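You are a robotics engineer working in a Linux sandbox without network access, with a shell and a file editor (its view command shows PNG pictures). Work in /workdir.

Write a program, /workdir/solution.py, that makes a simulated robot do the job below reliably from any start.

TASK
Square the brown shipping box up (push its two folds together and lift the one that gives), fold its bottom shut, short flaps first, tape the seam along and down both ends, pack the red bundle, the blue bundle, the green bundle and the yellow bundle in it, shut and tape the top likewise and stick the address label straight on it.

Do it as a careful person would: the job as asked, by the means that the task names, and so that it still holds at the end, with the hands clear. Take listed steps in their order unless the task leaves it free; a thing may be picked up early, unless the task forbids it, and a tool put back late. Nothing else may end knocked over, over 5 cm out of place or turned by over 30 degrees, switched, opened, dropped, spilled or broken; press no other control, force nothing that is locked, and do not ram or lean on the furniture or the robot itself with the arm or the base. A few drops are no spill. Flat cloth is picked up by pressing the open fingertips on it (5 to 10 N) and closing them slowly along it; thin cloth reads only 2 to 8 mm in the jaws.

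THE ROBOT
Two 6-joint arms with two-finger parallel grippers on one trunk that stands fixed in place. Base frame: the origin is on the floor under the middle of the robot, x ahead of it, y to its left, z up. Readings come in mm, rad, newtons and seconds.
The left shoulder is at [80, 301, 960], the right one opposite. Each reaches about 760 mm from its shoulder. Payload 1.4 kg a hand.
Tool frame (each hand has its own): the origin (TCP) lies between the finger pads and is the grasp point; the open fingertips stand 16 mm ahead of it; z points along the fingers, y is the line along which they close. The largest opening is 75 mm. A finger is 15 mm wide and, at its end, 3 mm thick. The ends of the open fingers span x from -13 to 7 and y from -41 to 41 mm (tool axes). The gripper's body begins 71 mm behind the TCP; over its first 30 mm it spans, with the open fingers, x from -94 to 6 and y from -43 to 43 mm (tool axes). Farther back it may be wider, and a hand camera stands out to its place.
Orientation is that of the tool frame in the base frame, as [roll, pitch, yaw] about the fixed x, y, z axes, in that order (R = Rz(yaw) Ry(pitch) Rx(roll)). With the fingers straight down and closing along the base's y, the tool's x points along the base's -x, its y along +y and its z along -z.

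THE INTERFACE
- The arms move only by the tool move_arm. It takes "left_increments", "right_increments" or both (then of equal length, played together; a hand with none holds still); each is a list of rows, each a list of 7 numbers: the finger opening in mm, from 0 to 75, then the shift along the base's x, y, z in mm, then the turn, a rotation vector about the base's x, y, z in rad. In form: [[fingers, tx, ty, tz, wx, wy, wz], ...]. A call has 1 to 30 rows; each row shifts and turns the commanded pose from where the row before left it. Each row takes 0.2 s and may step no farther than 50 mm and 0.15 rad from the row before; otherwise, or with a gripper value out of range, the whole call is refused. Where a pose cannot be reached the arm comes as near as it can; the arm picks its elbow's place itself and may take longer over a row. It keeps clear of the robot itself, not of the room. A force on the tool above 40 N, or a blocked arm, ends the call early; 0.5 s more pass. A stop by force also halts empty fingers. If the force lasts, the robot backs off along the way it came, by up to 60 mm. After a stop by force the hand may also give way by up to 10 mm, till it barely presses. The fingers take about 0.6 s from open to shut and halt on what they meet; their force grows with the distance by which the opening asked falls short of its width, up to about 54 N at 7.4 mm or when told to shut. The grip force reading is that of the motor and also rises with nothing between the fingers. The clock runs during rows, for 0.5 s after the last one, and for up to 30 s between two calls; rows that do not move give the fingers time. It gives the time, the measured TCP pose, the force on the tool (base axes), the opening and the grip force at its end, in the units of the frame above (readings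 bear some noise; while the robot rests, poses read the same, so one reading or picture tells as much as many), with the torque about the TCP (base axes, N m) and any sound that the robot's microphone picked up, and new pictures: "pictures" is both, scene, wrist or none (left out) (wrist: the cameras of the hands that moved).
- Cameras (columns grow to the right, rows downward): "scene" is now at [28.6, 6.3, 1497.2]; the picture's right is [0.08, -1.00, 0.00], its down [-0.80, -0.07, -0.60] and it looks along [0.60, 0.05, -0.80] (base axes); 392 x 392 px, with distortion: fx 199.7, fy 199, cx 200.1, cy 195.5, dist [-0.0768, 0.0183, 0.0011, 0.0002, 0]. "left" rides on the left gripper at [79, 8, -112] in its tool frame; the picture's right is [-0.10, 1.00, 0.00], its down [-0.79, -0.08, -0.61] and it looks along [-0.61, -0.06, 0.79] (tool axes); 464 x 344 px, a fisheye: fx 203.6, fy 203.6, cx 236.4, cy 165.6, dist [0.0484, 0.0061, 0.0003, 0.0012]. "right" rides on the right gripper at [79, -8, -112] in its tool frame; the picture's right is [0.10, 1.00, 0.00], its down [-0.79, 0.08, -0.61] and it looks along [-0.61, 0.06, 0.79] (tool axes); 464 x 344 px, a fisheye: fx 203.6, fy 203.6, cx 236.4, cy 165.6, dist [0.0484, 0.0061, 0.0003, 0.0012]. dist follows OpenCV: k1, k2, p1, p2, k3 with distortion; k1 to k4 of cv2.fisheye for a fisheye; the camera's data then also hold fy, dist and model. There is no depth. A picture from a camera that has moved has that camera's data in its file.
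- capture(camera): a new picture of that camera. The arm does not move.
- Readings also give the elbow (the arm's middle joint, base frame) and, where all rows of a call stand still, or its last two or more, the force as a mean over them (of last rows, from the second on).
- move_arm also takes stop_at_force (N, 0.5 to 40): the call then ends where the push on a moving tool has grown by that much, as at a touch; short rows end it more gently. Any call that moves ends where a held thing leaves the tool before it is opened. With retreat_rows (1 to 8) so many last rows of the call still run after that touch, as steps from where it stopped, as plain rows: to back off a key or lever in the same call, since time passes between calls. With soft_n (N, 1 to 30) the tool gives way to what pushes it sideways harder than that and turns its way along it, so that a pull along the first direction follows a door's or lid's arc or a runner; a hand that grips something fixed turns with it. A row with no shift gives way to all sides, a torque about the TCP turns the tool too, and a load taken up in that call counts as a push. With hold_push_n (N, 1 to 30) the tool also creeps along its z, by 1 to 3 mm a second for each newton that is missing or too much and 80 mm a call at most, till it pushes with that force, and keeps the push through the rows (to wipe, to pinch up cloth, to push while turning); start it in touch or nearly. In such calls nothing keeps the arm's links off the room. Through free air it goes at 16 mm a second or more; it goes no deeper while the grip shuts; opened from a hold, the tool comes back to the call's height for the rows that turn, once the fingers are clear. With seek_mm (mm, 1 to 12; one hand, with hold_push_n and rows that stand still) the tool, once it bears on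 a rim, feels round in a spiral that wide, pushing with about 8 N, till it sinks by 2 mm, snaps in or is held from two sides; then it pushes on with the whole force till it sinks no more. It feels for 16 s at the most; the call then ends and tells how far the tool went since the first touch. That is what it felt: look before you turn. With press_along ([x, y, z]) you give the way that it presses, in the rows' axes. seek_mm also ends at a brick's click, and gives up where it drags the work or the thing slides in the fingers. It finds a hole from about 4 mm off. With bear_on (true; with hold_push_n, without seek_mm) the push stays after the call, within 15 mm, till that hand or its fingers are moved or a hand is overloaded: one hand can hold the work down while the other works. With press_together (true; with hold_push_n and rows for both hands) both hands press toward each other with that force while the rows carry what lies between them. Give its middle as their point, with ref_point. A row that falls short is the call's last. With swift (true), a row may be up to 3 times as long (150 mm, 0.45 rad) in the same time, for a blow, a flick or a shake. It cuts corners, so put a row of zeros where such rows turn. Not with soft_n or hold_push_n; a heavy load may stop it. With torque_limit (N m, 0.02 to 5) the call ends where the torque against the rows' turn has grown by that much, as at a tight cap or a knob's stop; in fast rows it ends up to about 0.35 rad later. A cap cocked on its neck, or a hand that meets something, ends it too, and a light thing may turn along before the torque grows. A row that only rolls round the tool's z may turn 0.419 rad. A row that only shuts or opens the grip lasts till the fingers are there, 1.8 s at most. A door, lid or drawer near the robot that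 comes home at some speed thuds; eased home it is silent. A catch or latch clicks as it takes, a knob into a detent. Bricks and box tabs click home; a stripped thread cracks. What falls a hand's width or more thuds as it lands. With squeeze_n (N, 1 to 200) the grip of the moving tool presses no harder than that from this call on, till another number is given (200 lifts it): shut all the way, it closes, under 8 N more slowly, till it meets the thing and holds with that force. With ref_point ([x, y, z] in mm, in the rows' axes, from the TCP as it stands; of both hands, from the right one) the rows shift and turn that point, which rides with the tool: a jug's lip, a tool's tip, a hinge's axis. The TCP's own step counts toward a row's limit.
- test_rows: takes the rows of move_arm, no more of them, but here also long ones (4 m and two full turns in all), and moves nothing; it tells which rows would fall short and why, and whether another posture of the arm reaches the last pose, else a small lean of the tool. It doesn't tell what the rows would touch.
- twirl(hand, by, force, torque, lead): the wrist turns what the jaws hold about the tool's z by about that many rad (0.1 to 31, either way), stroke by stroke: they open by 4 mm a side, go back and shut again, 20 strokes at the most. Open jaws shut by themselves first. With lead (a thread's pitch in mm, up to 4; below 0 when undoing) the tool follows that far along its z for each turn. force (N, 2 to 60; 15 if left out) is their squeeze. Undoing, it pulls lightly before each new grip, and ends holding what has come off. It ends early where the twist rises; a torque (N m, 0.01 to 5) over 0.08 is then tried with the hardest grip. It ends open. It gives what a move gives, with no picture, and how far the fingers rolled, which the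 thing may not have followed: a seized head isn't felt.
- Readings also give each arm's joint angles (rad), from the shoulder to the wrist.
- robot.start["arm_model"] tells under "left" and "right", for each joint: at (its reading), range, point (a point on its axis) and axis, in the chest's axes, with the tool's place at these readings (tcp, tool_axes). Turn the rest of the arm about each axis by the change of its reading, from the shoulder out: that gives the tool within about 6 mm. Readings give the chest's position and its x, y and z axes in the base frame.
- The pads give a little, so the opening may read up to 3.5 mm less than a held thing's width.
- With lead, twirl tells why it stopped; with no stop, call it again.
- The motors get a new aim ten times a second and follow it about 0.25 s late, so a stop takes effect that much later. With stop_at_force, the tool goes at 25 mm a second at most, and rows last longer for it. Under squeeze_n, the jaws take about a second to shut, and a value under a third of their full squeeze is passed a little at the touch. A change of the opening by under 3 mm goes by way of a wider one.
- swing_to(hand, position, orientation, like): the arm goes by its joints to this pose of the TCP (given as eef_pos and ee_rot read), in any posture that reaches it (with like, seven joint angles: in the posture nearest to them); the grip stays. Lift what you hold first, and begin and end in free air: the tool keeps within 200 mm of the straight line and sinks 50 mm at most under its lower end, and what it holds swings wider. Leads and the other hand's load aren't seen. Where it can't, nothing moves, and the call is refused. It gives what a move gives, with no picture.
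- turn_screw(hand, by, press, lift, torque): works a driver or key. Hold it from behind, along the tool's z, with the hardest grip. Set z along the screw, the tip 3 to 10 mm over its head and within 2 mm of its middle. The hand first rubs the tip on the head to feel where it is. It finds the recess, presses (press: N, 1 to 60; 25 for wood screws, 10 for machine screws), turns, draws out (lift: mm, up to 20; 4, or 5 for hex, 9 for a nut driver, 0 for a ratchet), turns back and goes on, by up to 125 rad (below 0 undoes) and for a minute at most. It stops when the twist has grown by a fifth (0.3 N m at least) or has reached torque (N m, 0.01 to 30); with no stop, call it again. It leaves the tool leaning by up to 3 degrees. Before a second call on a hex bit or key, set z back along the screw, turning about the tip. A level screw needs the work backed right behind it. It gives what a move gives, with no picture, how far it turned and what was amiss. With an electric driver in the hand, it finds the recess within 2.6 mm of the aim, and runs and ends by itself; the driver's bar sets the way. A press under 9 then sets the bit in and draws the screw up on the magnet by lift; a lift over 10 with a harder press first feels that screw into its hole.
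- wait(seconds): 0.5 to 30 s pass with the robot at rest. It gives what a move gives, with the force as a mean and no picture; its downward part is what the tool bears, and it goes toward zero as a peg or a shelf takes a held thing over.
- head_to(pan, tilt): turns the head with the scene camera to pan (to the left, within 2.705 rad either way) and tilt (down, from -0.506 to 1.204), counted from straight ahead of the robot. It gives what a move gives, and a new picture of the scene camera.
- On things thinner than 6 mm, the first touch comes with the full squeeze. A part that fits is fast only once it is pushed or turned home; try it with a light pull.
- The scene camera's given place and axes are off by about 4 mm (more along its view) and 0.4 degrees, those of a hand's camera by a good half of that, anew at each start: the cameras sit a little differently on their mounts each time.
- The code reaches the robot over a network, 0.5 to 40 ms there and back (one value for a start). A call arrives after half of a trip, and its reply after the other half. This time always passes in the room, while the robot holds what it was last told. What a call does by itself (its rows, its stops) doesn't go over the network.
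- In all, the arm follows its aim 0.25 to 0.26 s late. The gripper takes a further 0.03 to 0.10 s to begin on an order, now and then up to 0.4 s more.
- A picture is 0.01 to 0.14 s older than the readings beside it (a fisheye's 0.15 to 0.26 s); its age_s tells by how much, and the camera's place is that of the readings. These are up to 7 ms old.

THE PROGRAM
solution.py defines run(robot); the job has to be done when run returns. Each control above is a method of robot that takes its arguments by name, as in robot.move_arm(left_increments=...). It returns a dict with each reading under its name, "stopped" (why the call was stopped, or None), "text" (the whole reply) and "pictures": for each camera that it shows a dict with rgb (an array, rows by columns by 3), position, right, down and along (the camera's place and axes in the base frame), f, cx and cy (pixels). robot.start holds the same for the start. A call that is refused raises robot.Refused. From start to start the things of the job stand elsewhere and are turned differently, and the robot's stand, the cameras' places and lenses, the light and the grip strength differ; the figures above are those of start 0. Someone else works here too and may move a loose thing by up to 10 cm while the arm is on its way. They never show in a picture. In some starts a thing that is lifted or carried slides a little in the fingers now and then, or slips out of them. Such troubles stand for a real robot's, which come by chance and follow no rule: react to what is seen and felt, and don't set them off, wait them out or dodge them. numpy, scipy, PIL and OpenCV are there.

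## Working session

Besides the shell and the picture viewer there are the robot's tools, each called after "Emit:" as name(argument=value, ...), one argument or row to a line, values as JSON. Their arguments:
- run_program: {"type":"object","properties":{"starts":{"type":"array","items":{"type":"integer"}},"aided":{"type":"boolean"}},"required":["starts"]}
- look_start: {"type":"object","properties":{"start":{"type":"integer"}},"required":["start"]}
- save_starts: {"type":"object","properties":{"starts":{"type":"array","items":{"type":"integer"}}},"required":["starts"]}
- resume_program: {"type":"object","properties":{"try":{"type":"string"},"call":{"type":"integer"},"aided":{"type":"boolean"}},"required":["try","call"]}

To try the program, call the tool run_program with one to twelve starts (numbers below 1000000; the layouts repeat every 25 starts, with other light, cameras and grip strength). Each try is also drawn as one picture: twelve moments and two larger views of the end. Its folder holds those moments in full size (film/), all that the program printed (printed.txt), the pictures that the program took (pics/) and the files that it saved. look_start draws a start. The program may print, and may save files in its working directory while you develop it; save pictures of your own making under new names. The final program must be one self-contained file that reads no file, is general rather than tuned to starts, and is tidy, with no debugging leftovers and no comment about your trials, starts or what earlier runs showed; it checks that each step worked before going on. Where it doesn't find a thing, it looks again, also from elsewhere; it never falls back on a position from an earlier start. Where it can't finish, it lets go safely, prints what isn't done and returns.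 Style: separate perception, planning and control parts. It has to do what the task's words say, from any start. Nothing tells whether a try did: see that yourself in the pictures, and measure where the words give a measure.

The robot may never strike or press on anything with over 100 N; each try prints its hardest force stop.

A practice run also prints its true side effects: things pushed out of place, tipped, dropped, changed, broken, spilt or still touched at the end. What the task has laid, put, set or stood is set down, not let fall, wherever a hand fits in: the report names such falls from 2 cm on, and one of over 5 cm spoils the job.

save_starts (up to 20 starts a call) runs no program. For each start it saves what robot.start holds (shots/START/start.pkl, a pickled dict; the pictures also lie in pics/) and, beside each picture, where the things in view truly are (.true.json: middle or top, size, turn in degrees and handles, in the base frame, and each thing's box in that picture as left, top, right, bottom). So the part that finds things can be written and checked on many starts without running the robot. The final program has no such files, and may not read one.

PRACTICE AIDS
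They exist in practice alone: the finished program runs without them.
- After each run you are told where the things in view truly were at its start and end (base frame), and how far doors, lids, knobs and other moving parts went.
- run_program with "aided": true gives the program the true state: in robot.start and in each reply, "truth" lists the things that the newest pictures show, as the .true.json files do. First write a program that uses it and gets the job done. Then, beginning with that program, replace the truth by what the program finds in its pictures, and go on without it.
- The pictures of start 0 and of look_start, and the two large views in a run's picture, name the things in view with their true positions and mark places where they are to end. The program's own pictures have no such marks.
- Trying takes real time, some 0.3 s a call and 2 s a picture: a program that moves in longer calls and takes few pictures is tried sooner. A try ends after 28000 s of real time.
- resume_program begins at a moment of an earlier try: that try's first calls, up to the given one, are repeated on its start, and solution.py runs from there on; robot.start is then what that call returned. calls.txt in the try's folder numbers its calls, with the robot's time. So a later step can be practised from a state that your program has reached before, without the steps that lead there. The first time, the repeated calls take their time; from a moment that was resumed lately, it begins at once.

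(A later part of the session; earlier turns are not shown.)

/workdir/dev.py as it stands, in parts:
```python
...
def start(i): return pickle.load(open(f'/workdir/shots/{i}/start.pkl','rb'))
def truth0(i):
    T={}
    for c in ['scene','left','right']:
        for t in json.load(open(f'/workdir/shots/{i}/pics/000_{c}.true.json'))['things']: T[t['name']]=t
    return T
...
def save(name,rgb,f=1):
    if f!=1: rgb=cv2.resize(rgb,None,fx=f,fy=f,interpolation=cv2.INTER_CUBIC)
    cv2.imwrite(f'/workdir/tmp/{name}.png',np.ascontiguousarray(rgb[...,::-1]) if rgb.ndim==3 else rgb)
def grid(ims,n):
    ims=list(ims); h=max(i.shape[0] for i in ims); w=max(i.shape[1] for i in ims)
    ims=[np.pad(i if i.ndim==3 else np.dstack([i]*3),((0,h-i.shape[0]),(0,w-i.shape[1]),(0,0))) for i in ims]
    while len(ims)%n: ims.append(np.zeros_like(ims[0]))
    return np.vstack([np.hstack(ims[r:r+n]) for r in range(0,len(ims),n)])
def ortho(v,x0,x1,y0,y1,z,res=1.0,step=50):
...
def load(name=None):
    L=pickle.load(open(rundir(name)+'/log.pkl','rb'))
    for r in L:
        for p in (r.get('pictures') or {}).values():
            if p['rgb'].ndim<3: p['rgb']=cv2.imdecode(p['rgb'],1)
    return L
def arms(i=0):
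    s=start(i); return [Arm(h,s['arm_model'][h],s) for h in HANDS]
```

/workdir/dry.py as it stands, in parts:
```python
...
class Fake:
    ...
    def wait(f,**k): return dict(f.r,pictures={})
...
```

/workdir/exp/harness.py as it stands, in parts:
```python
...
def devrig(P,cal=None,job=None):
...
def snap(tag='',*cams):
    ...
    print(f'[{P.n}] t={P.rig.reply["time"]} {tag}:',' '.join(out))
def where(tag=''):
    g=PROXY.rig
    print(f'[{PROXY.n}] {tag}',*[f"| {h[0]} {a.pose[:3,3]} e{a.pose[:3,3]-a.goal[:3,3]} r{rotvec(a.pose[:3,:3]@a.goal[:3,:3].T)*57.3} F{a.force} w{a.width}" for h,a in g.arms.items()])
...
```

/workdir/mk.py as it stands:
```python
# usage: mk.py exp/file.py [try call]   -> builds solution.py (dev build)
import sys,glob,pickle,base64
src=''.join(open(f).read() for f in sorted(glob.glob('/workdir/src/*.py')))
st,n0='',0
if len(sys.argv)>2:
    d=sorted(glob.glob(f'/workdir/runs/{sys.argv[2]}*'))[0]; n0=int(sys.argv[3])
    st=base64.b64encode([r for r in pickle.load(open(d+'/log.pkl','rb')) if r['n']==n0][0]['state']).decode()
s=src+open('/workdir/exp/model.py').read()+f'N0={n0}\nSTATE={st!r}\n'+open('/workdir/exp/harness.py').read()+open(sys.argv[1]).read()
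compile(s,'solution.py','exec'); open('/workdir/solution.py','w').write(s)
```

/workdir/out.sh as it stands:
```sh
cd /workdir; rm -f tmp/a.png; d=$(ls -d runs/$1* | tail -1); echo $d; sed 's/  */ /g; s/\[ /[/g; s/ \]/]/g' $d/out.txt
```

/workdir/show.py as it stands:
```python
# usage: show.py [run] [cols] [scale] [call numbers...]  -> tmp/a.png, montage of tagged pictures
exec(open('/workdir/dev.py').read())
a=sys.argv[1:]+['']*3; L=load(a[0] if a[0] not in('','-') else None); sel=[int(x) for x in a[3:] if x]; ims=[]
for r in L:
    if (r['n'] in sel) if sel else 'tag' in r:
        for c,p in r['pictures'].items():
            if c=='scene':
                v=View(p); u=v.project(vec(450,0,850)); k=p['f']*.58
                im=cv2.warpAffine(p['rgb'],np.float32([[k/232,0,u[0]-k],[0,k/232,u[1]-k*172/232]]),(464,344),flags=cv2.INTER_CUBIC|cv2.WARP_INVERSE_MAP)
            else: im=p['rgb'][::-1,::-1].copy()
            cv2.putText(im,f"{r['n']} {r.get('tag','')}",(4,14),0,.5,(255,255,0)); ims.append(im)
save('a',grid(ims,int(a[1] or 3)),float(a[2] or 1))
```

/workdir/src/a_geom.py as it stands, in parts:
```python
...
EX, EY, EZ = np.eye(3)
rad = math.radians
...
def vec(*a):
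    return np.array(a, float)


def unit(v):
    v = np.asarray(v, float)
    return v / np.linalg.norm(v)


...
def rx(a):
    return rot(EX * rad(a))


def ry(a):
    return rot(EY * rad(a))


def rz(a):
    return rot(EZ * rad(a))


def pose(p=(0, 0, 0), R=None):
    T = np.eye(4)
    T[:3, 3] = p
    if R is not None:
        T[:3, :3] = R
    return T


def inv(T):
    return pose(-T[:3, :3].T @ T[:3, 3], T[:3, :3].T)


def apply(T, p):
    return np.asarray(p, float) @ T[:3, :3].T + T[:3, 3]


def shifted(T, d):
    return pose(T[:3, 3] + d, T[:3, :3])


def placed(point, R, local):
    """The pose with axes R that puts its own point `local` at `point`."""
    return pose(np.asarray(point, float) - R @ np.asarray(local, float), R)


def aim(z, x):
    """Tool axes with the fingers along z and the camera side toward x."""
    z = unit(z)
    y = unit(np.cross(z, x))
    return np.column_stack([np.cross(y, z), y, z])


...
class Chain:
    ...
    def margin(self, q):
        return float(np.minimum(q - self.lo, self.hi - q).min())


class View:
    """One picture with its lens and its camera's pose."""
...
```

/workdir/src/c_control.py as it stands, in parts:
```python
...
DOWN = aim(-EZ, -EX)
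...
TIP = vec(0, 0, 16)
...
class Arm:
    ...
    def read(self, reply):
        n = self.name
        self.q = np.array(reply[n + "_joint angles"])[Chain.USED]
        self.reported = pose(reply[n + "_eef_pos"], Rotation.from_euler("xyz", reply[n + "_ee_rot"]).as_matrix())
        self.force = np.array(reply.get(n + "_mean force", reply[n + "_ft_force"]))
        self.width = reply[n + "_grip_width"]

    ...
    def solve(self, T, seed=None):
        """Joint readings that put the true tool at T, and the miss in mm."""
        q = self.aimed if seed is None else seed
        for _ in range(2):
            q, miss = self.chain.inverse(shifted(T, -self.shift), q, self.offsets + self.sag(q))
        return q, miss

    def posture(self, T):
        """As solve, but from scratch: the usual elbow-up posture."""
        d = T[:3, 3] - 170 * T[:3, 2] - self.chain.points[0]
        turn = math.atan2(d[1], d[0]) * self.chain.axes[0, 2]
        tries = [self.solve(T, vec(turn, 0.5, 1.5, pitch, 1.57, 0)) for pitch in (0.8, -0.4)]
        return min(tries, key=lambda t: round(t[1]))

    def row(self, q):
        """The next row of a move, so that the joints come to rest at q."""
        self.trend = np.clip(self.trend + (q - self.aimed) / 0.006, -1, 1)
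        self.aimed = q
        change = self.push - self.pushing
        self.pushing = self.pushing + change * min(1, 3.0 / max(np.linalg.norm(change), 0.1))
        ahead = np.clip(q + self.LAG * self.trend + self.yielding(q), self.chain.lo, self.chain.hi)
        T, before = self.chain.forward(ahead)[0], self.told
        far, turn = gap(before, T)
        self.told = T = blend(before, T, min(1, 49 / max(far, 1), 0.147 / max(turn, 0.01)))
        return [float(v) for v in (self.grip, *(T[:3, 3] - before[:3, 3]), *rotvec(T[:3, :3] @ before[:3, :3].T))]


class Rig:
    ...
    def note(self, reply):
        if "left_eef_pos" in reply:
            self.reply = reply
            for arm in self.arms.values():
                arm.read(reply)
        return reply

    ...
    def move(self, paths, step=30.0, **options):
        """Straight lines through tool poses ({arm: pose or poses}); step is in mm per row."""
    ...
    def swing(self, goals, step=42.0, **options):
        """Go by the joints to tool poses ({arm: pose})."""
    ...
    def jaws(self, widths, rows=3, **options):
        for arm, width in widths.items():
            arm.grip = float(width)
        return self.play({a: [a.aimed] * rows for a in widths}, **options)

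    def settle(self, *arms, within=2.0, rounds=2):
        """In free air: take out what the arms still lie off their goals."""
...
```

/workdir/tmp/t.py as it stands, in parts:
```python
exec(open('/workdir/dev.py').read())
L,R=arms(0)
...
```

Emit:
resume_program(
  try="runs/014_start2",
  call=22,
  aided=true,
)

```text
start 2: the program ran to its end; ended at 45 s after 14 calls; force stops 0; side effects: ct back is still touched; ct gun is still touched; picture: runs/015_start2/film.png
truly, at the start (base frame, mm): red bundle middle [523.0, 386.0, 757.0], turned -17.0 degrees; brown shipping box inside top [391.0, 93.0, 828.0], turned -97.0 degrees; blue bundle middle [322.0, 364.0, 757.0], turned 124.0 degrees; green bundle middle [534.0, 267.0, 757.0], turned 179.0 degrees; yellow bundle middle [424.0, 489.0, 757.0], turned 170.0 degrees; address label middle [500.0, -427.0, 815.0], turned -103.0 degrees; blue tape gun middle [436.0, -279.0, 769.0], turned -1.0 degrees; label feeder middle [525.0, -433.0, 777.0], turned -103.0 degrees; brown shipping box right bottom flap middle [322.0, -106.0, 745.0], turned to -0.0 degrees (shut 90.0, open 0.0); brown shipping box right wall middle [411.0, -116.0, 745.0], turned to 2.0 degrees (shut 90.0, open 0.0); brown shipping box back bottom flap middle [322.0, -70.0, 752.0], turned to 0.0 degrees (shut 90.0, open 0.0); brown shipping box back wall middle [416.0, -81.0, 752.0], turned to 178.0 degrees (shut 90.0, open 0.0); brown shipping box back top flap middle [509.0, -92.0, 752.0], turned to 0.0 degrees (shut 90.0, open 0.0)
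truly, at the end (base frame, mm): red bundle middle [523.0, 386.0, 757.0], turned -17.0 degrees; brown shipping box inside top [392.0, 92.0, 828.0], turned -97.0 degrees; blue bundle middle [322.0, 364.0, 757.0], turned 124.0 degrees; green bundle middle [534.0, 267.0, 757.0], turned 179.0 degrees; yellow bundle middle [424.0, 489.0, 757.0], turned 170.0 degrees; address label middle [500.0, -427.0, 815.0], turned -103.0 degrees; blue tape gun middle [292.0, -137.0, 921.0], turned 8.0 degrees; brown shipping box back wall middle [416.0, -82.0, 751.0], turned to 178.0 degrees (shut 90.0, open 0.0); brown shipping box back bottom flap middle [323.0, -71.0, 751.0], turned to 0.0 degrees (shut 90.0, open 0.0); brown shipping box left wall middle [441.0, 121.0, 749.0], turned to 2.0 degrees (shut 90.0, open 0.0); brown shipping box front bottom flap middle [343.0, 98.0, 742.0], turned to 0.0 degrees (shut 90.0, open 0.0); brown shipping box back top flap middle [509.0, -93.0, 751.0], turned to 0.2 degrees (shut 90.0, open 0.0); brown shipping box front top flap middle [530.0, 75.0, 742.0], turned to 0.1 degrees (shut 90.0, open 0.0); brown shipping box left bottom flap middle [351.0, 132.0, 749.0], turned to 0.0 degrees (shut 90.0, open 0.0); brown shipping box left top flap middle [530.0, 111.0, 749.0], turned to 0.0 degrees (shut 90.0, open 0.0); leaflet middle [718.0, -102.0, 873.0], turned -92.0 degrees
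truly, parts that move: brown shipping box right bottom flap turns from 90 (shut) to 0 (open) degrees: -0 at the start, -0 to -0 on the way, 0 at the end; brown shipping box right wall turns from 90 (shut) to 0 (open) degrees: 2 at the start, 2 to 2 on the way, 2 at the end; brown shipping box back bottom flap turns from 90 (shut) to 0 (open) degrees: 0 at the start, 0 to 0 on the way, 0 at the end; brown shipping box back wall turns from 90 (shut) to 0 (open) degrees: 178 at the start, 178 to 178 on the way, 178 at the end; brown shipping box back top flap turns from 90 (shut) to 0 (open) degrees: 0 at the start, 0 to 0.2 on the way, 0.2 at the end; brown shipping box left bottom flap turns from 90 (shut) to 0 (open) degrees: 0 at the start, 0 to 0 on the way, 0 at the end; brown shipping box left wall turns from 90 (shut) to 0 (open) degrees: 2 at the start, 2 to 2 on the way, 2 at the end; brown shipping box front bottom flap turns from 90 (shut) to 0 (open) degrees: 0 at the start, 0 to 0 on the way, 0 at the end
```

```bash
cd /workdir && sh out.sh && cat > zoom.py <<'E'
# usage: zoom.py run cols scale x0 y0 w h [calls] -> tmp/a.png: crops of tagged hand pictures (rotated 180)
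exec(open('/workdir/dev.py').read())
a=sys.argv[1:]; L=load(a[0] if a[0]!='-' else None); x,y,w,h=map(int,a[3:7]); sel=[int(v) for v in a[7:]]; ims=[]
for r in L:
    if (r['n'] in sel) if sel else 'tag' in r:
        for c,p in r['pictures'].items():
            if c=='scene' and not sel: continue
            im=p['rgb'] if c=='scene' else p['rgb'][::-1,::-1]
            im=cv2.resize(im[y:y+h,x:x+w],None,fx=float(a[2]),fy=float(a[2]),interpolation=cv2.INTER_CUBIC); cv2.putText(im,f"{r['n']} {r.get('tag','')}",(4,14),0,.5,(255,255,0)); ims.append(im)
save('a',grid(ims,int(a[1])))
E
python3 zoom.py - 4 2 160 90 150 130
```

```text
runs/015_start2
[0.8 0.4 4.5]
 roller [415. -131.7 760.1] goal [420.4 -126.9 766.] F [2.4 0.6 1.1] [0.1, -0.75, -0.04] L [-1.4 3.3 16.1]
[26] t=30.6 80: kbf=0 ktf=0 kw=178 fbf=0 ftf=0 lbf=0 lw=2 rbf=-0 rw=2
 ['blue tape gun']
 roller [391.1 -127.2 805.3] goal [380.5 -130.5 791.1] F [1.9 0.6 -3.8] [-0.05, 0.31, -0.06] L [-1.6 3.1 14.3]
[29] t=34.0 lift: kbf=0 ktf=0 kw=178 fbf=0 ftf=0 lbf=0 lw=2 rbf=-0 rw=2
 ['blue tape gun']
[-1.7 -1.2 9.4]
 roller [416.3 -148.8 746.3] goal [420.4 -126.9 766.] F [2.4 0.6 5.7] [0.17, -1.58, -0.15] L [-2.6 4.2 15.]
[33] t=41.6 80: kbf=0 ktf=0 kw=178 fbf=0 ftf=0 lbf=0 lw=2 rbf=0 rw=2
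 ['blue tape gun']
 roller [390.4 -127.7 805.9] goal [380.5 -130.5 791.1] F [1.2 0.4 -3.4] [-0.07, 0.28, -0.04] L [-0.1 3.6 14.1]
[36] t=44.9 lift: kbf=0 ktf=0 kw=178 fbf=0 ftf=0 lbf=0 lw=2 rbf=0 rw=2
 ['blue tape gun']
END call 36 real 27 cpu 0
```

View /workdir/tmp/a.png

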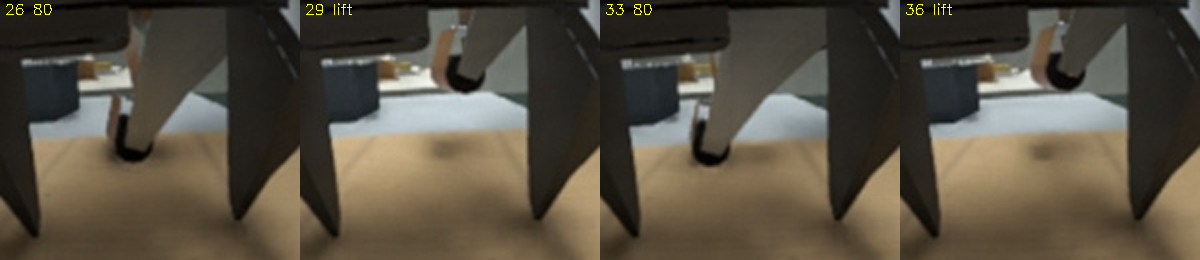

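```bash
cd /workdir
cat > tmp/t.py <<'E'
exec(open('/workdir/dev.py').read())
ims=[]
for i in range(15):
    v=View(start(i)['pictures']['scene']); im=ortho(v,180,860,-700,680,745,res=3.2,step=200); cv2.putText(im,str(i),(30,200),0,.6,(255,0,0),2); ims.append(im)
    T=truth0(i)
    def poly(c,yaw,pts,col):
        p=apply(pose(c,rz(yaw)),[(a,b,0) for a,b in pts]); cv2.polylines(im,[np.int32(np.c_[(680-p[:,1])/3.2,(860-p[:,0])/3.2])],True,col)
    if 'address label' in T: t=T['address label']; poly(t['centre'],t['yaw']+90,[(-57,-38),(-33,-60),(85,-60),(85,60),(-33,60),(-57,38)],(255,0,0))
    if 'blue tape gun' in T: t=T['blue tape gun']; poly(t['handles'][0],t['yaw'],[(-61,-11),(247,-42),(160,80),(90,70),(-61,11)],(0,255,0))
save('a',grid(ims,3))
E
python3 tmp/t.py
```

```text
(no output)
```

View /workdir/tmp/a.png

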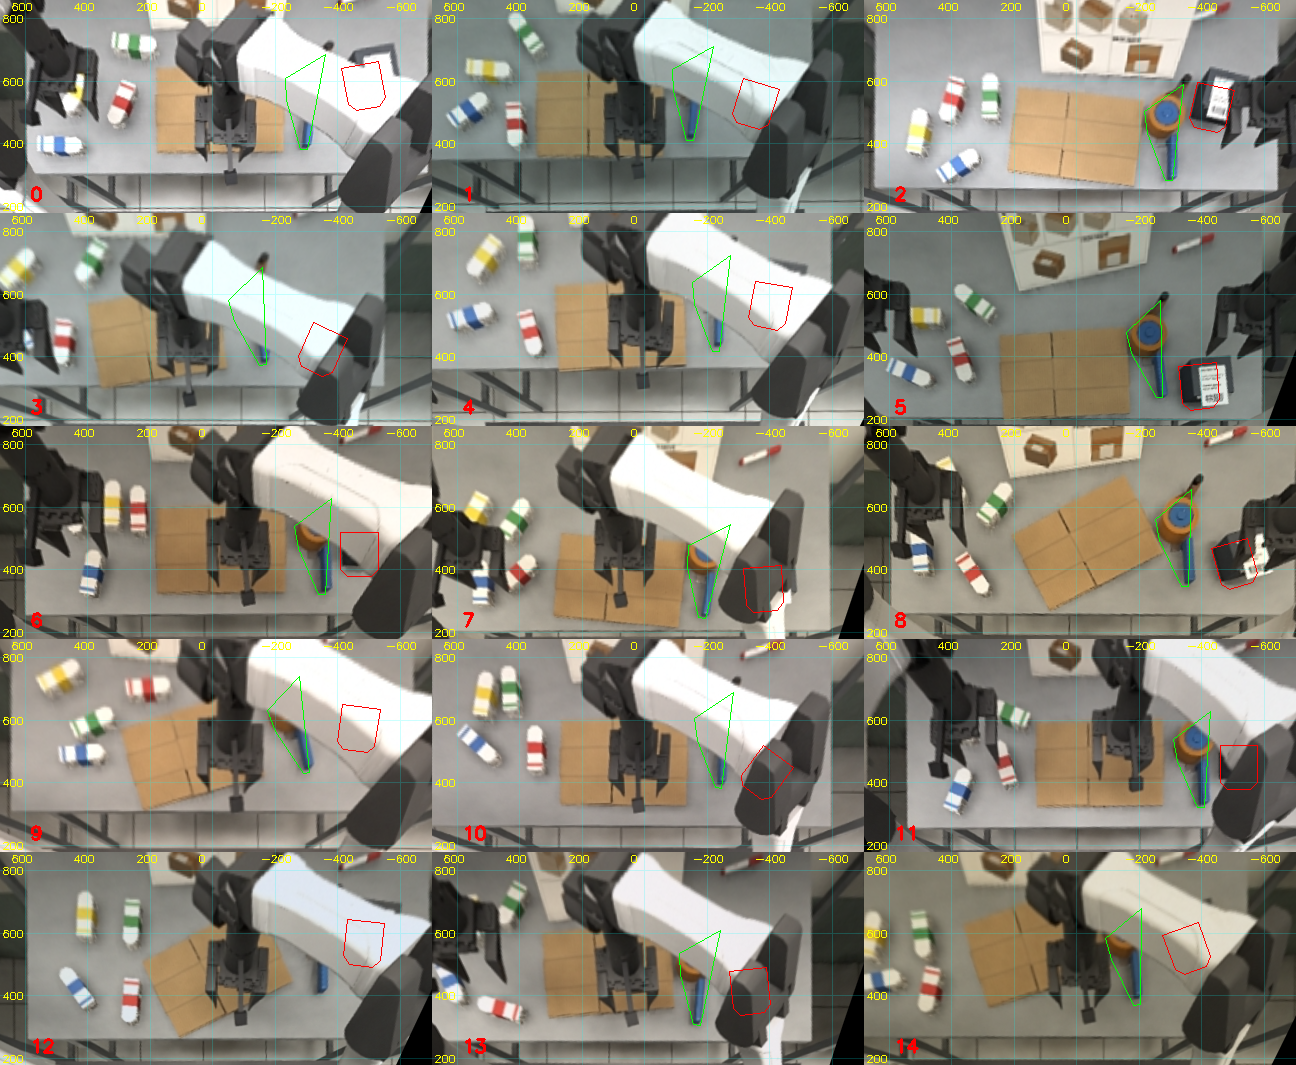

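```bash
cd /workdir
cat > exp/e11.py <<'E'
def main(P):
    g=devrig(P,6); L,R=g.left,g.right
    X=455; W=75
    RR=ry(-30)@rx(13)@DOWN
    def right(al,up=0):
        r=170
        return placed((X,-64-r*math.cos(rad(al)),727+up+r*math.sin(rad(al))),RR,(0,-W/2,16))
    R.push=vec(0,1,-3); L.push=vec(0,0,0)
    g.move({R:right(100)},10)
    g.move({L:[shifted(L.goal,(-10,40,50)),shifted(L.goal,(-190,150,130))]},20); snap('out')
    a0=100
    for top in (135,155):
        R.push=vec(0,1,-1)
        g.move({R:[right(a) for a in np.linspace(a0,top,8)[1:]]},12,rest=2); where(); snap(str(top))
        R.push=vec(0,0,0)
        g.move({R:[right(a,u) for a,u in zip(np.linspace(top,85,12)[1:],[6,12,12,12,12,12,12,14,18,26,40])]},10,rest=2); snap('released')
        a0=P.truth['left wall']['now']
        if a0>85: break
        g.move({R:[right(a0-8,40),right(a0-8,10),right(a0)]},12)
E
python3 mk.py exp/e11.py 010 33 && python3 dry.py 010 33
```

```text
dry ok END call 40 real 0 cpu 1
```

Emit:
resume_program(
  try="runs/010_start6",
  call=33,
  aided=true,
)

```text
start 6: the program ran to its end; ended at 63 s after 12 calls; force stops 0; side effects: none; picture: runs/016_start6/film.png
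truly, at the start (base frame, mm): red bundle middle [571.0, 227.0, 757.0], turned -179.0 degrees; brown shipping box inside top [415.0, 60.0, 828.0], turned -90.0 degrees; blue bundle middle [379.0, 372.0, 757.0], turned 169.0 degrees; green bundle middle [566.0, 431.0, 757.0], turned 16.0 degrees; yellow bundle middle [589.0, 305.0, 757.0], turned 177.0 degrees; address label middle [435.0, -470.0, 815.0], turned -90.0 degrees; brown shipping box back bottom flap middle [366.0, -110.0, 752.0], turned to 0.0 degrees (shut 90.0, open 0.0); brown shipping box front bottom flap middle [366.0, 60.0, 742.0], turned to 0.0 degrees (shut 90.0, open 0.0); brown shipping box left bottom flap middle [370.0, 95.0, 749.0], turned to 0.0 degrees (shut 90.0, open 0.0); brown shipping box back wall middle [460.0, -110.0, 752.0], turned to 178.0 degrees (shut 90.0, open 0.0); brown shipping box left wall middle [460.0, 95.0, 749.0], turned to 2.0 degrees (shut 90.0, open 0.0); brown shipping box back top flap middle [554.0, -110.0, 752.0], turned to 0.0 degrees (shut 90.0, open 0.0); brown shipping box front top flap middle [554.0, 60.0, 742.0], turned to 0.0 degrees (shut 90.0, open 0.0); brown shipping box left top flap middle [550.0, 95.0, 749.0], turned to 0.0 degrees (shut 90.0, open 0.0); blue tape gun middle [473.0, -326.0, 769.0], turned 2.0 degrees
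truly, at the end (base frame, mm): brown shipping box middle [475.0, 89.0, 742.0], turned -95.0 degrees; red bundle middle [606.0, 301.0, 757.0], turned 168.0 degrees; blue bundle middle [379.0, 372.0, 757.0], turned 169.0 degrees; green bundle middle [566.0, 431.0, 757.0], turned 16.0 degrees; yellow bundle middle [603.0, 348.0, 757.0], turned 168.0 degrees; address label middle [435.0, -470.0, 815.0], turned -90.0 degrees; brown shipping box right wall middle [465.0, -30.0, 829.0], turned to 91.5 degrees (shut 90.0, open 0.0); brown shipping box right bottom flap middle [375.0, -22.0, 829.0], turned to -0.0 degrees (shut 90.0, open 0.0); brown shipping box back wall middle [476.0, 93.0, 915.0], turned to 88.5 degrees (shut 90.0, open 0.0); brown shipping box right top flap middle [554.0, -38.0, 829.0], turned to -0.0 degrees (shut 90.0, open 0.0); brown shipping box back bottom flap middle [382.0, 102.0, 915.0], turned to 0.0 degrees (shut 90.0, open 0.0); brown shipping box back top flap middle [569.0, 85.0, 915.0], turned to 0.0 degrees (shut 90.0, open 0.0); brown shipping box left bottom flap middle [397.0, 220.0, 829.0], turned to 0.0 degrees (shut 90.0, open 0.0); brown shipping box front bottom flap middle [382.0, 97.0, 743.0], turned to 1.1 degrees (shut 90.0, open 0.0); brown shipping box front top flap middle [569.0, 80.0, 742.0], turned to 0.0 degrees (shut 90.0, open 0.0); brown shipping box left wall middle [486.0, 212.0, 829.0], turned to 91.5 degrees (shut 90.0, open 0.0)
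truly, parts that move: brown shipping box back bottom flap turns from 90 (shut) to 0 (open) degrees: 0 at the start, 0 to 0 on the way, 0 at the end; brown shipping box front bottom flap turns from 90 (shut) to 0 (open) degrees: 0 at the start, 0 to 1.3 on the way, 1.1 at the end; brown shipping box left bottom flap turns from 90 (shut) to 0 (open) degrees: 0 at the start, 0 to 0 on the way, 0 at the end; brown shipping box back wall turns from 90 (shut) to 0 (open) degrees: 178 at the start, 45 to 178 on the way, 88.5 at the end; brown shipping box left wall turns from 90 (shut) to 0 (open) degrees: 2 at the start, 2 to 135 on the way, 91.5 at the end; brown shipping box back top flap turns from 90 (shut) to 0 (open) degrees: 0 at the start, 0 to 0 on the way, 0 at the end; brown shipping box front top flap turns from 90 (shut) to 0 (open) degrees: 0 at the start, 0 to 0 on the way, 0 at the end; brown shipping box left top flap turns from 90 (shut) to 0 (open) degrees: 0 at the start, 0 to 1.5 on the way, 1.2 at the end
```

```bash
cd /workdir && sh out.sh && python3 show.py - 3 0.6
```

```text
runs/016_start6
[36] t=39.6 out: kbf=0 ktf=0 kw=66 box[466.0, 50.0, 742.0] yaw-91.0 tilt0 fbf=1 lbf=0 ltf=0 lw=114 rbf=-0 rtf=-0 rw=114
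[37] | l [251.7 345.2 878.3] e[1.7 0.6 -0.5] r[-0.1 0.2 -0.3] F[2.4 1. -1.2] w0.0 | r [450.7 93.8 879.4] e[7.8 4.7 11.5] r[0.4 -2.9 -0.2] F[-3.7 -5.5 4.6] w74.8
[38] t=43.4 135: kbf=0 ktf=0 kw=45 box[475.0, 71.0, 742.0] yaw-92.0 tilt0 fbf=1 lbf=0 ltf=1 lw=135 rbf=-0 rtf=-0 rw=135
[40] t=48.8 released: kbf=0 ktf=0 kw=97 box[474.0, 69.0, 742.0] yaw-91.0 tilt0 fbf=1 lbf=0 ltf=1 lw=83 rbf=-0 rtf=-0 rw=83
[42] | l [250.5 345.1 878.3] e[0.5 0.4 -0.5] r[-0.1 0.4 -0.3] F[1.9 1.2 -1.1] w0.0 | r [466.6 151.9 870.2] e[23.7 28.9 50.6] r[7.6 -7.1 -0.8] F[-5.6 -7.4 10.3] w74.7
[43] t=56.2 155: kbf=0 ktf=0 kw=45 box[493.0, 141.0, 742.0] yaw-100.0 tilt0 fbf=1 lbf=0 lw=135 rbf=-0 rtf=-0 rw=135
[45] t=62.6 released: kbf=0 ktf=0 kw=88 box[475.0, 89.0, 742.0] yaw-95.0 tilt0 fbf=1 lbf=0 ltf=1 lw=92 rbf=-0 rtf=-0 rw=92
END call 45 real 28 cpu 1
```

```bash
cd /workdir
cat > exp/e12.py <<'E'
def main(P):
    g=devrig(P,6); L,R=g.left,g.right
    B=pose((475,89,740),rz(-5))
    TR=placed(apply(B,(0,-60,178)),rz(20)@ry(-30)@DOWN,TIP)
    g.move({R:[shifted(R.goal,(0,0,20)),shifted(TR,(0,0,20))]},15); g.settle(R); g.move({R:TR},8); R.push_point=TIP; R.push=vec(0,0,-6); g.jaws({R:75}); snap('hold')
    def left(a,r=50):
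        d=vec(-math.cos(rad(a)),-math.sin(rad(a)),0); n=vec(-math.sin(rad(a)),math.cos(rad(a)),0)
        return B@placed(vec(-47,122,48)+r*d+5*n,rz(np.interp(a,[0,90,135],[-40,-10,0]))@ry(-55)@DOWN,TIP)
    g.move({L:[shifted(left(-30,70),(-30,10,50)),left(-20)]},20); a0=-20
    for top in (45,90,115,140):
        g.move({L:[left(a) for a in np.linspace(a0,top,8)[1:]]},12,rest=2); where(); snap(str(top),'left')
        a0=top-75; g.move({L:[left(a) for a in np.linspace(top,a0,8)[1:]]},12,rest=2); snap('free','left')
    g.note(P.wait(seconds=20)); snap('20s','left')
    g.move({L:[left(a) for a in np.linspace(a0,top,8)[1:]]},12,rest=2); g.note(P.wait(seconds=10)); snap('held10','left')
    g.move({L:[left(a) for a in np.linspace(top,a0,8)[1:]]},12,rest=2); snap('free','left')
E
python3 mk.py exp/e12.py 016 45 && python3 dry.py 016 45
```

```text
dry ok END call 75 real 0 cpu 1
```

Emit:
resume_program(
  try="runs/016_start6",
  call=45,
  aided=true,
)

```text
start 6: the program ran to its end; ended at 136 s after 30 calls; force stops 0; side effects: ct back is still touched; ct back bottom is still touched; picture: runs/017_start6/film.png
truly, at the start (base frame, mm): red bundle middle [571.0, 227.0, 757.0], turned -179.0 degrees; brown shipping box inside top [415.0, 60.0, 828.0], turned -90.0 degrees; blue bundle middle [379.0, 372.0, 757.0], turned 169.0 degrees; green bundle middle [566.0, 431.0, 757.0], turned 16.0 degrees; yellow bundle middle [589.0, 305.0, 757.0], turned 177.0 degrees; address label middle [435.0, -470.0, 815.0], turned -90.0 degrees; brown shipping box back bottom flap middle [366.0, -110.0, 752.0], turned to 0.0 degrees (shut 90.0, open 0.0); brown shipping box front bottom flap middle [366.0, 60.0, 742.0], turned to 0.0 degrees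 (shut 90.0, open 0.0); brown shipping box left bottom flap middle [370.0, 95.0, 749.0], turned to 0.0 degrees (shut 90.0, open 0.0); brown shipping box back wall middle [460.0, -110.0, 752.0], turned to 178.0 degrees (shut 90.0, open 0.0); brown shipping box left wall middle [460.0, 95.0, 749.0], turned to 2.0 degrees (shut 90.0, open 0.0); brown shipping box back top flap middle [554.0, -110.0, 752.0], turned to 0.0 degrees (shut 90.0, open 0.0); brown shipping box front top flap middle [554.0, 60.0, 742.0], turned to 0.0 degrees (shut 90.0, open 0.0); brown shipping box left top flap middle [550.0, 95.0, 749.0], turned to 0.0 degrees (shut 90.0, open 0.0); blue tape gun middle [473.0, -326.0, 769.0], turned 2.0 degrees
truly, at the end (base frame, mm): brown shipping box middle [535.0, 23.0, 743.0], turned -135.0 degrees; red bundle middle [606.0, 301.0, 757.0], turned 168.0 degrees; brown shipping box inside top [502.0, 55.0, 829.0], turned -135.0 degrees; blue bundle middle [379.0, 372.0, 757.0], turned 169.0 degrees; green bundle middle [566.0, 431.0, 757.0], turned 16.0 degrees; yellow bundle middle [603.0, 348.0, 757.0], turned 168.0 degrees; brown shipping box back wall middle [513.0, 5.0, 914.0], turned to 99.4 degrees (shut 90.0, open 0.0); brown shipping box back bottom flap middle [447.0, 71.0, 910.0], turned to 3.3 degrees (shut 90.0, open 0.0); brown shipping box front bottom flap middle [468.0, 89.0, 742.0], turned to 0.9 degrees (shut 90.0, open 0.0); brown shipping box back top flap middle [580.0, -61.0, 915.0], turned to 0.0 degrees (shut 90.0, open 0.0); brown shipping box right wall middle [438.0, -72.0, 828.0], turned to 80.6 degrees (shut 90.0, open 0.0); brown shipping box right bottom flap middle [374.0, -9.0, 826.0], turned to -0.0 degrees (shut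 90.0, open 0.0); brown shipping box left bottom flap middle [542.0, 159.0, 826.0], turned to 8.7 degrees (shut 90.0, open 0.0); brown shipping box right top flap middle [502.0, -136.0, 829.0], turned to -0.0 degrees (shut 90.0, open 0.0); brown shipping box left wall middle [610.0, 100.0, 829.0], turned to 80.6 degrees (shut 90.0, open 0.0); brown shipping box left top flap middle [673.0, 36.0, 830.0], turned to 1.1 degrees (shut 90.0, open 0.0)
truly, parts that move: brown shipping box back bottom flap turns from 90 (shut) to 0 (open) degrees: 0 at the start, -1.3 to 3.3 on the way, 3.3 at the end; brown shipping box front bottom flap turns from 90 (shut) to 0 (open) degrees: 0 at the start, -2.1 to 1.5 on the way, 0.9 at the end; brown shipping box left bottom flap turns from 90 (shut) to 0 (open) degrees: 0 at the start, 0 to 24.2 on the way, 8.7 at the end; brown shipping box back wall turns from 90 (shut) to 0 (open) degrees: 178 at the start, 45 to 178 on the way, 99.4 at the end; brown shipping box left wall turns from 90 (shut) to 0 (open) degrees: 2 at the start, 2 to 135 on the way, 80.6 at the end; brown shipping box back top flap turns from 90 (shut) to 0 (open) degrees: 0 at the start, 0 to 0 on the way, 0 at the end; brown shipping box front top flap turns from 90 (shut) to 0 (open) degrees: 0 at the start, 0 to 1 on the way, 0.9 at the end; brown shipping box left top flap turns from 90 (shut) to 0 (open) degrees: 0 at the start, 0 to 1.5 on the way, 1.1 at the end
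```

```bash
cd /workdir && sh out.sh | cut -c1-130 && python3 show.py - 4 0.55
```

```text
runs/017_start6
[51] t=68.6 hold: kbf=0 ktf=0 kw=86 box[475.0, 89.0, 742.0] yaw-95.0 tilt0 fbf=1 lbf=0 ltf=1 lw=94 rbf=-0 rtf=-0 rw=94
[53] | l [384.9 202.7 793.] e[-1.1 9.8 -4.2] r[1.1 1.3 2.] F[-4.9 7.5 4.6] w0.0 | r [461.2 2.8 937.3] e[-1. -23.7 5.5] r[-3.9 0.4 
[54] t=75.0 45: kbf=-1 ktf=0 kw=96 box[481.0, 87.0, 742.0] yaw-95.0 tilt0 fbf=-0 lbf=24 ltf=1 lw=84 rbf=-0 rtf=-0 rw=84
[56] t=78.2 free: kbf=-1 ktf=0 kw=90 box[481.0, 87.0, 742.0] yaw-95.0 tilt0 fbf=0 ftf=0 lbf=9 ltf=1 lw=90 rbf=-0 rtf=-0 rw=90
[57] | l [408.7 178.9 787.3] e[-8.1 10.3 -9.9] r[1.5 2.5 1.9] F[-6. 6.5 2.1] w0.0 | r [475.9 -1. 937.6] e[13.7 -27.4 5.7] r[-4.1 -
[58] t=82.0 90: kbf=-1 ktf=0 kw=100 box[511.0, 66.0, 743.0] yaw-99.0 tilt1 fbf=-2 lbf=23 lw=80 rbf=-0 rtf=-0 rw=80
[60] t=85.8 free: kbf=-1 ktf=0 kw=94 box[507.0, 67.0, 743.0] yaw-97.0 tilt1 fbf=2 lbf=10 ltf=1 lw=86 rbf=-0 rtf=-0 rw=86
[61] | l [434.9 172.9 791.6] e[-3.3 4.8 -5.5] r[0.9 1.5 1.] F[-4.7 3.8 1.8] w0.0 | r [477. 12.2 935.8] e[14.8 -14.2 4.] r[-1.6 -2.
[62] t=89.6 115: kbf=1 ktf=0 kw=96 box[531.0, 38.0, 742.0] yaw-114.0 tilt0 fbf=0 ftf=1 lbf=22 ltf=1 rbf=-0 rtf=-0 rw=84
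[64] t=92.8 free: kbf=1 ktf=0 kw=95 box[531.0, 38.0, 742.0] yaw-115.0 tilt0 fbf=0 ftf=1 lbf=22 rbf=-0 rtf=-0 rw=85
[65] | l [453.1 173.2 791.1] e[-4.4 -3.7 -6.] r[0.3 1.5 -0.6] F[-4.5 1.2 0.9] w0.0 | r [476.5 15.5 935.6] e[14.3 -10.9 3.8] r[-0.8
[66] t=96.7 140: kbf=0 ktf=0 kw=97 box[531.0, 32.0, 742.0] yaw-124.0 tilt0 fbf=1 lbf=9 ltf=1 lw=83 rbf=-0 rtf=-0 rw=83
[68] t=99.5 free: kbf=2 ktf=0 kw=97 box[531.0, 33.0, 743.0] yaw-124.0 tilt1 fbf=1 lbf=9 ltf=1 lw=83 rbf=-0 rtf=-0 rw=83
[70] t=120.0 20s: kbf=2 ktf=0 kw=97 box[531.0, 33.0, 743.0] yaw-124.0 tilt1 fbf=1 lbf=9 ltf=1 lw=83 rbf=-0 rtf=-0 rw=83
[73] t=133.4 held10: kbf=3 ktf=0 kw=99 box[535.0, 23.0, 742.0] yaw-135.0 tilt1 fbf=1 lbf=9 ltf=1 lw=81 rbf=-0 rtf=-0 rw=81
[75] t=136.2 free: kbf=3 ktf=0 kw=99 box[535.0, 23.0, 743.0] yaw-135.0 tilt1 fbf=1 lbf=9 ltf=1 lw=81 rbf=-0 rtf=-0 rw=81
END call 75 real 64 cpu 1
```

```bash
cd /workdir && cat >> src/a_geom.py <<'E'
class Block:
    """A cuboid, for judging clearances."""

    def __init__(self, place, size):
        self.place, self.half = place, np.asarray(size, float) / 2

    def distance(self, points):
        d = np.abs(apply(inv(self.place), points)) - self.half
        return np.linalg.norm(np.maximum(d, 0), axis=-1) + np.minimum(d.max(-1), 0)


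def lattice(xs, ys, zs):
    return np.stack(np.meshgrid(xs, ys, zs, indexing="ij"), -1).reshape(-1, 3).astype(float)


def hand_outline(width):
    """Points on the fingers, the gripper's body and the camera, in the tool frame."""
    parts = []
    for s in np.linspace(0, 1, 8):
        across = np.linspace(width / 2, width / 2 + 3 + 27 * s, 2 + int(2 * s))
        parts.append(lattice(np.linspace(-13 - 77 * s, 6, 3 + int(6 * s)), np.r_[across, -across], [16 - 71 * s]))
    parts.append(lattice(np.linspace(-94, 6, 9), np.linspace(-45, 45, 8), [-71, -86, -101]))
    turn = np.linspace(0, 2 * np.pi, 12, endpoint=False)
    parts += [np.c_[34 * np.cos(turn) - 44, 34 * np.sin(turn), np.full(12, z)] for z in range(-115, -210, -15)]
    parts.append(lattice([73, 85, 97], [-14, 0, 14], [-103, -115, -127]))
    parts.append(lattice(np.arange(10, 70, 12), [-5, 5], [-118]))
    return np.vstack(parts)


E
python3 - <<'E'
s=open('/workdir/src/c_control.py').read()
old=s[s.index("        tries = [self.solve(T, vec(turn"):s.index("    def row(self, q):")]
new='''        best = None
        for pitch, roll in ((0.6, 0), (0.3, 1.5), (0.3, -1.5), (-0.5, 0)):
            found = self.solve(T, vec(turn, 0.5, 1.5, pitch, 1.57, roll))
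            if best is None or found[1] < best[1]:
                best = found
            if best[1] < 1:
                break
        return best

'''
open('/workdir/src/c_control.py','w').write(s.replace(old,new))
s=open('/workdir/exp/harness.py').read()
s=s.replace("def where(tag=''):",'''def true_blocks(T=None):
    T=T or PROXY.truth; out={'table':Block(pose((650,0,720)),(900,1500,40))}
    for k,t in T.items():
        if 'bundle' in k or k=='label feeder': out[k]=Block(pose(t['centre'],rz(t['yaw'])),t['size'])
        elif 'flap' in k:
            d=unit(np.subtract(t['centre'],t['pivot'])); out[k]=Block(pose(t['centre'],aim(d,t['axis'])),(164 if k[0] in 'lr' else 234,4,86))
        elif 'wall' in k:
            d=unit(np.subtract(t['centre'],t['pivot'])); out[k]=Block(pose(t['centre'],aim(d,t['axis'])),(101,4,170 if k[0] in 'lr' else 240))
        elif k=='blue tape gun' and t['centre'][2]<775:
            G=pose(t['handles'][0],rz(t['yaw'])); out['roll']=Block(G@pose((129,27,0)),(100,100,58)); out['handle']=Block(G,(122,22,32))
    return out
def near(limit=6):
    for h,a in PROXY.rig.arms.items():
        loc=hand_outline(a.width); pts=apply(a.pose,loc)
        o=[f'{k}:{d.min():.0f}@{loc[d.argmin()].round()}' for k,b in true_blocks().items() for d in [b.distance(pts)] if d.min()<limit]
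        if o: print('   near',h,*o)
def where(tag=''):''')
open('/workdir/exp/harness.py','w').write(s)
E
cat > exp/e13.py <<'E'
def main(P):
    g=devrig(P,6); L,R=g.left,g.right; A=(L,R); psi=rad(40)
    def hand(a,B,out=0):
        z=vec(math.sin(psi),-a.side*math.cos(psi),0)
        return B@placed((0,a.side*(124+out),0),ry(14)@aim(z,-EX),(6,0,16))
    B0=pose((475,89,829),rz(-5))
    def box(ph):
        s=ph/90; h=89*math.cos(rad(ph))+137*math.sin(rad(ph))+(8 if 0<ph<90 else 0)
        return pose((475-45*s,89-89*s,740+h),rz(-5+5*s)@ry(ph))
    for a in A: a.grip=60; a.push_point=vec(6,0,16); a.push=vec(0,0,0)
    g.move({R:shifted(R.goal,(-60,-150,30))})
    g.swing({a:shifted(hand(a,B0,40),(0,0,40)) for a in A}); g.move({a:hand(a,B0,15) for a in A}); g.settle(L,R); near()
    g.move({a:hand(a,B0,0) for a in A},6)
    for a in A: a.push=vec(0,-6*a.side,0)
    g.jaws({L:60,R:60}); where(); snap('squeeze','scene','left'); near()
    for p0,p1 in((0,45),(45,90)):
        g.move({a:[hand(a,box(p)) for p in np.linspace(p0,p1,7)[1:]] for a in A},15,rest=2); where(); snap(str(p1))
    for a in A: a.push=vec(0,0,0)
    g.jaws({L:60,R:60}); B=box(90)
    g.move({a:[hand(a,B,30),shifted(hand(a,B,50),(-30,0,30))] for a in A},15); snap('free'); near()
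E
python3 mk.py exp/e13.py 016 45 && python3 dry.py 016 45
```

```text
Traceback (most recent call last):
  File "/workdir/solution.py", line 514, in run
    try: main(P)
         ~~~~^^^
  File "/workdir/solution.py", line 532, in main
    g.swing({a:shifted(hand(a,B0,40),(0,0,40)) for a in A}); g.move({a:hand(a,B0,15) for a in A}); g.settle(L,R); near()
                                                             ~~~~~~^^^^^^^^^^^^^^^^^^^^^^^^^^^^^^
  File "/workdir/solution.py", line 394, in move
    raise Trouble(f"the {arm.name} arm can't reach {leg[1][:3, 3].round()}")
<run_path>.Trouble: the right arm can't reach [456. -65. 830.]
END call 47 real 0 cpu 1
```

```bash
cd /workdir && cat > tmp/t.py <<'E'
exec(open('/workdir/dev.py').read())
L,R=arms(0)
def ok(x,y,z,half,pitch,psi,cam):
    for a in (L,R):
        zz=vec(math.sin(rad(psi)),-a.side*math.cos(rad(psi)),0)
        q,m=a.posture(placed((x,y+a.side*half,z),ry(pitch)@aim(zz,cam*EX),(6,0,16)))
        if m>1 or a.chain.margin(q)<.05: return False
    return True
for psi,cam in ((40,-1),(25,-1),(25,1)):
  for y in (0,100):
    for z in (830,880):
        out=[]
        for p in (0,15,30,90,105,120):
            xs=[x for x in range(300,680,20) if ok(x,y,z,89,p,psi,cam)]; out.append(f'{p}:{xs[0]}-{xs[-1]}' if xs else f'{p}:-')
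        print(psi,cam,y,z,*out)
print(R.posture(placed((475,-35,829),ry(14)@aim((.64,.77,0),-EX),(6,0,16))))
E
time python3 tmp/t.py
```

```text
40 -1 0 830 0:560-660 15:480-660 30:380-660 90:300-580 105:300-540 120:300-500
40 -1 0 880 0:540-660 15:420-660 30:320-660 90:300-580 105:300-540 120:300-480
40 -1 100 830 0:560-660 15:460-660 30:380-660 90:540-580 105:- 120:-
40 -1 100 880 0:540-660 15:420-660 30:300-660 90:540-560 105:- 120:-
25 -1 0 830 0:520-660 15:440-660 30:360-660 90:300-600 105:300-560 120:300-520
25 -1 0 880 0:480-660 15:400-660 30:320-660 90:300-600 105:300-560 120:300-520
25 -1 100 830 0:520-660 15:440-660 30:380-660 90:- 105:- 120:-
25 -1 100 880 0:480-660 15:400-660 30:340-660 90:- 105:- 120:-
25 1 0 830 0:600-660 15:520-660 30:420-660 90:300-600 105:300-540 120:300-500
25 1 0 880 0:580-660 15:460-660 30:360-660 90:300-580 105:300-540 120:300-480
25 1 100 830 0:600-660 15:500-660 30:400-660 90:300-560 105:300-480 120:300-400
25 1 100 880 0:580-660 15:440-660 30:320-660 90:300-540 105:300-460 120:300-340
(array([ 0.27,  0.96,  2.25, -1.46,  0.95,  1.65]), 0.003032911848096543)
real	0m32.149s
user	0m32.169s
sys	0m0.039s
```

```bash
cd /workdir && sed -i 's/ry(14)@aim/ry(24)@aim/' exp/e13.py && python3 mk.py exp/e13.py 016 45 && python3 dry.py 016 45
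```

```text
dry ok END call 61 real 0 cpu 1
```

Emit:
resume_program(
  try="runs/016_start6",
  call=45,
  aided=true,
)

```text
start 6: the program ran to its end; ended at 83 s after 16 calls; force stops 0; side effects: none; picture: runs/018_start6/film.png
truly, at the start (base frame, mm): red bundle middle [571.0, 227.0, 757.0], turned -179.0 degrees; brown shipping box inside top [415.0, 60.0, 828.0], turned -90.0 degrees; blue bundle middle [379.0, 372.0, 757.0], turned 169.0 degrees; green bundle middle [566.0, 431.0, 757.0], turned 16.0 degrees; yellow bundle middle [589.0, 305.0, 757.0], turned 177.0 degrees; address label middle [435.0, -470.0, 815.0], turned -90.0 degrees; brown shipping box back bottom flap middle [366.0, -110.0, 752.0], turned to 0.0 degrees (shut 90.0, open 0.0); brown shipping box front bottom flap middle [366.0, 60.0, 742.0], turned to 0.0 degrees (shut 90.0, open 0.0); brown shipping box left bottom flap middle [370.0, 95.0, 749.0], turned to 0.0 degrees (shut 90.0, open 0.0); brown shipping box back wall middle [460.0, -110.0, 752.0], turned to 178.0 degrees (shut 90.0, open 0.0); brown shipping box left wall middle [460.0, 95.0, 749.0], turned to 2.0 degrees (shut 90.0, open 0.0); brown shipping box back top flap middle [554.0, -110.0, 752.0], turned to 0.0 degrees (shut 90.0, open 0.0); brown shipping box front top flap middle [554.0, 60.0, 742.0], turned to 0.0 degrees (shut 90.0, open 0.0); brown shipping box left top flap middle [550.0, 95.0, 749.0], turned to 0.0 degrees (shut 90.0, open 0.0); blue tape gun middle [473.0, -326.0, 769.0], turned 2.0 degrees
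truly, at the end (base frame, mm): brown shipping box middle [349.0, 0.0, 876.0], turned -89.0 degrees; red bundle middle [606.0, 301.0, 757.0], turned 168.0 degrees; brown shipping box inside top [436.0, 1.0, 921.0], turned -89.0 degrees; blue bundle middle [379.0, 372.0, 757.0], turned 169.0 degrees; green bundle middle [566.0, 431.0, 757.0], turned 16.0 degrees; yellow bundle middle [603.0, 348.0, 757.0], turned 168.0 degrees; address label middle [435.0, -470.0, 815.0], turned -90.0 degrees; brown shipping box left wall middle [435.0, 122.0, 876.0], turned to 89.2 degrees (shut 90.0, open 0.0); brown shipping box right wall middle [438.0, -122.0, 876.0], turned to 89.2 degrees (shut 90.0, open 0.0); brown shipping box left bottom flap middle [435.0, 122.0, 966.0], turned to 0.0 degrees (shut 90.0, open 0.0); brown shipping box right bottom flap middle [437.0, -122.0, 966.0], turned to -0.0 degrees (shut 90.0, open 0.0); brown shipping box left top flap middle [435.0, 121.0, 787.0], turned to 1.2 degrees (shut 90.0, open 0.0); brown shipping box right top flap middle [437.0, -122.0, 787.0], turned to -0.0 degrees (shut 90.0, open 0.0); brown shipping box front bottom flap middle [350.0, 0.0, 970.0], turned to 1.1 degrees (shut 90.0, open 0.0); blue tape gun middle [474.0, -329.0, 769.0], turned 1.0 degrees; brown shipping box back wall middle [523.0, 0.0, 876.0], turned to 90.8 degrees (shut 90.0, open 0.0)
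truly, parts that move: brown shipping box back bottom flap turns from 90 (shut) to 0 (open) degrees: 0 at the start, 0 to 0 on the way, 0 at the end; brown shipping box front bottom flap turns from 90 (shut) to 0 (open) degrees: 0 at the start, 0 to 1.1 on the way, 1.1 at the end; brown shipping box left bottom flap turns from 90 (shut) to 0 (open) degrees: 0 at the start, 0 to 0 on the way, 0 at the end; brown shipping box back wall turns from 90 (shut) to 0 (open) degrees: 178 at the start, 88.5 to 178 on the way, 90.8 at the end; brown shipping box left wall turns from 90 (shut) to 0 (open) degrees: 2 at the start, 2 to 90.8 on the way, 89.2 at the end; brown shipping box back top flap turns from 90 (shut) to 0 (open) degrees: 0 at the start, 0 to 0 on the way, 0 at the end; brown shipping box front top flap turns from 90 (shut) to 0 (open) degrees: 0 at the start, 0 to 0 on the way, 0 at the end; brown shipping box left top flap turns from 90 (shut) to 0 (open) degrees: 0 at the start, 0 to 1.2 on the way, 1.2 at the end
```

```bash
cd /workdir && sh out.sh && python3 show.py - 3 0.7
```

```text
runs/018_start6
[52] | l [481.3 226.1 830.2] e[-0.7 -3. -1.2] r[-0. -0. -0.2] F[-0.3 4.7 1.4] w60.1 | r [454.1 -46.2 831.6] e[-3.5 3.9 0.3] r[0.4 -0.6 0.7] F[-1.7 -4.7 0.3] w60.2
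[54] t=72.7 squeeze: kbf=0 ktf=0 kw=90 box[475.0, 88.0, 742.0] yaw-95.0 tilt0 fbf=1 ftf=0 lbf=0 ltf=1 lw=90 rbf=-0 rtf=-0 rw=90
 near left left wall:-2@[6. 30. 16.]
 near right right wall:0@[-4. 33. 16.]
[55] | l [457.5 182.2 908.5] e[0.9 -2.4 -4.6] r[-0.5 0. -0.5] F[-1.1 4.3 -2.3] w60.1 | r [441.7 -91.7 909.4] e[-2.8 3.7 -3.7] r[0.7 -0.4 0.7] F[-0.6 -3.1 -2.6] w60.2
[56] t=76.2 45: kbf=0 kw=89 box[392.0, 47.0, 839.0] yaw-93.0 tilt45 fbf=1 lbf=0 ltf=1 lw=91 rbf=-0 rtf=-0 rw=91
[57] | l [435.3 139.3 882.6] e[2.9 -0.8 0.5] r[-0.3 -1.1 -0.3] F[-4.4 4.3 0.2] w60.1 | r [437.9 -135.8 889.] e[5.5 4.3 6.9] r[2.2 -1.8 -0.7] F[-3.3 -2.7 1.8] w60.2
[58] t=79.6 90: kbf=0 kw=91 box[349.0, 1.0, 877.0] yaw-89.0 tilt90 fbf=1 lbf=0 ltf=1 lw=89 rbf=-0 rtf=-0 rw=89
[61] t=82.8 free: kw=91 box[349.0, 0.0, 876.0] yaw-89.0 tilt90 fbf=1 lbf=0 ltf=1 lw=89 rbf=-0 rtf=-0 rw=89
END call 61 real 18 cpu 1
```

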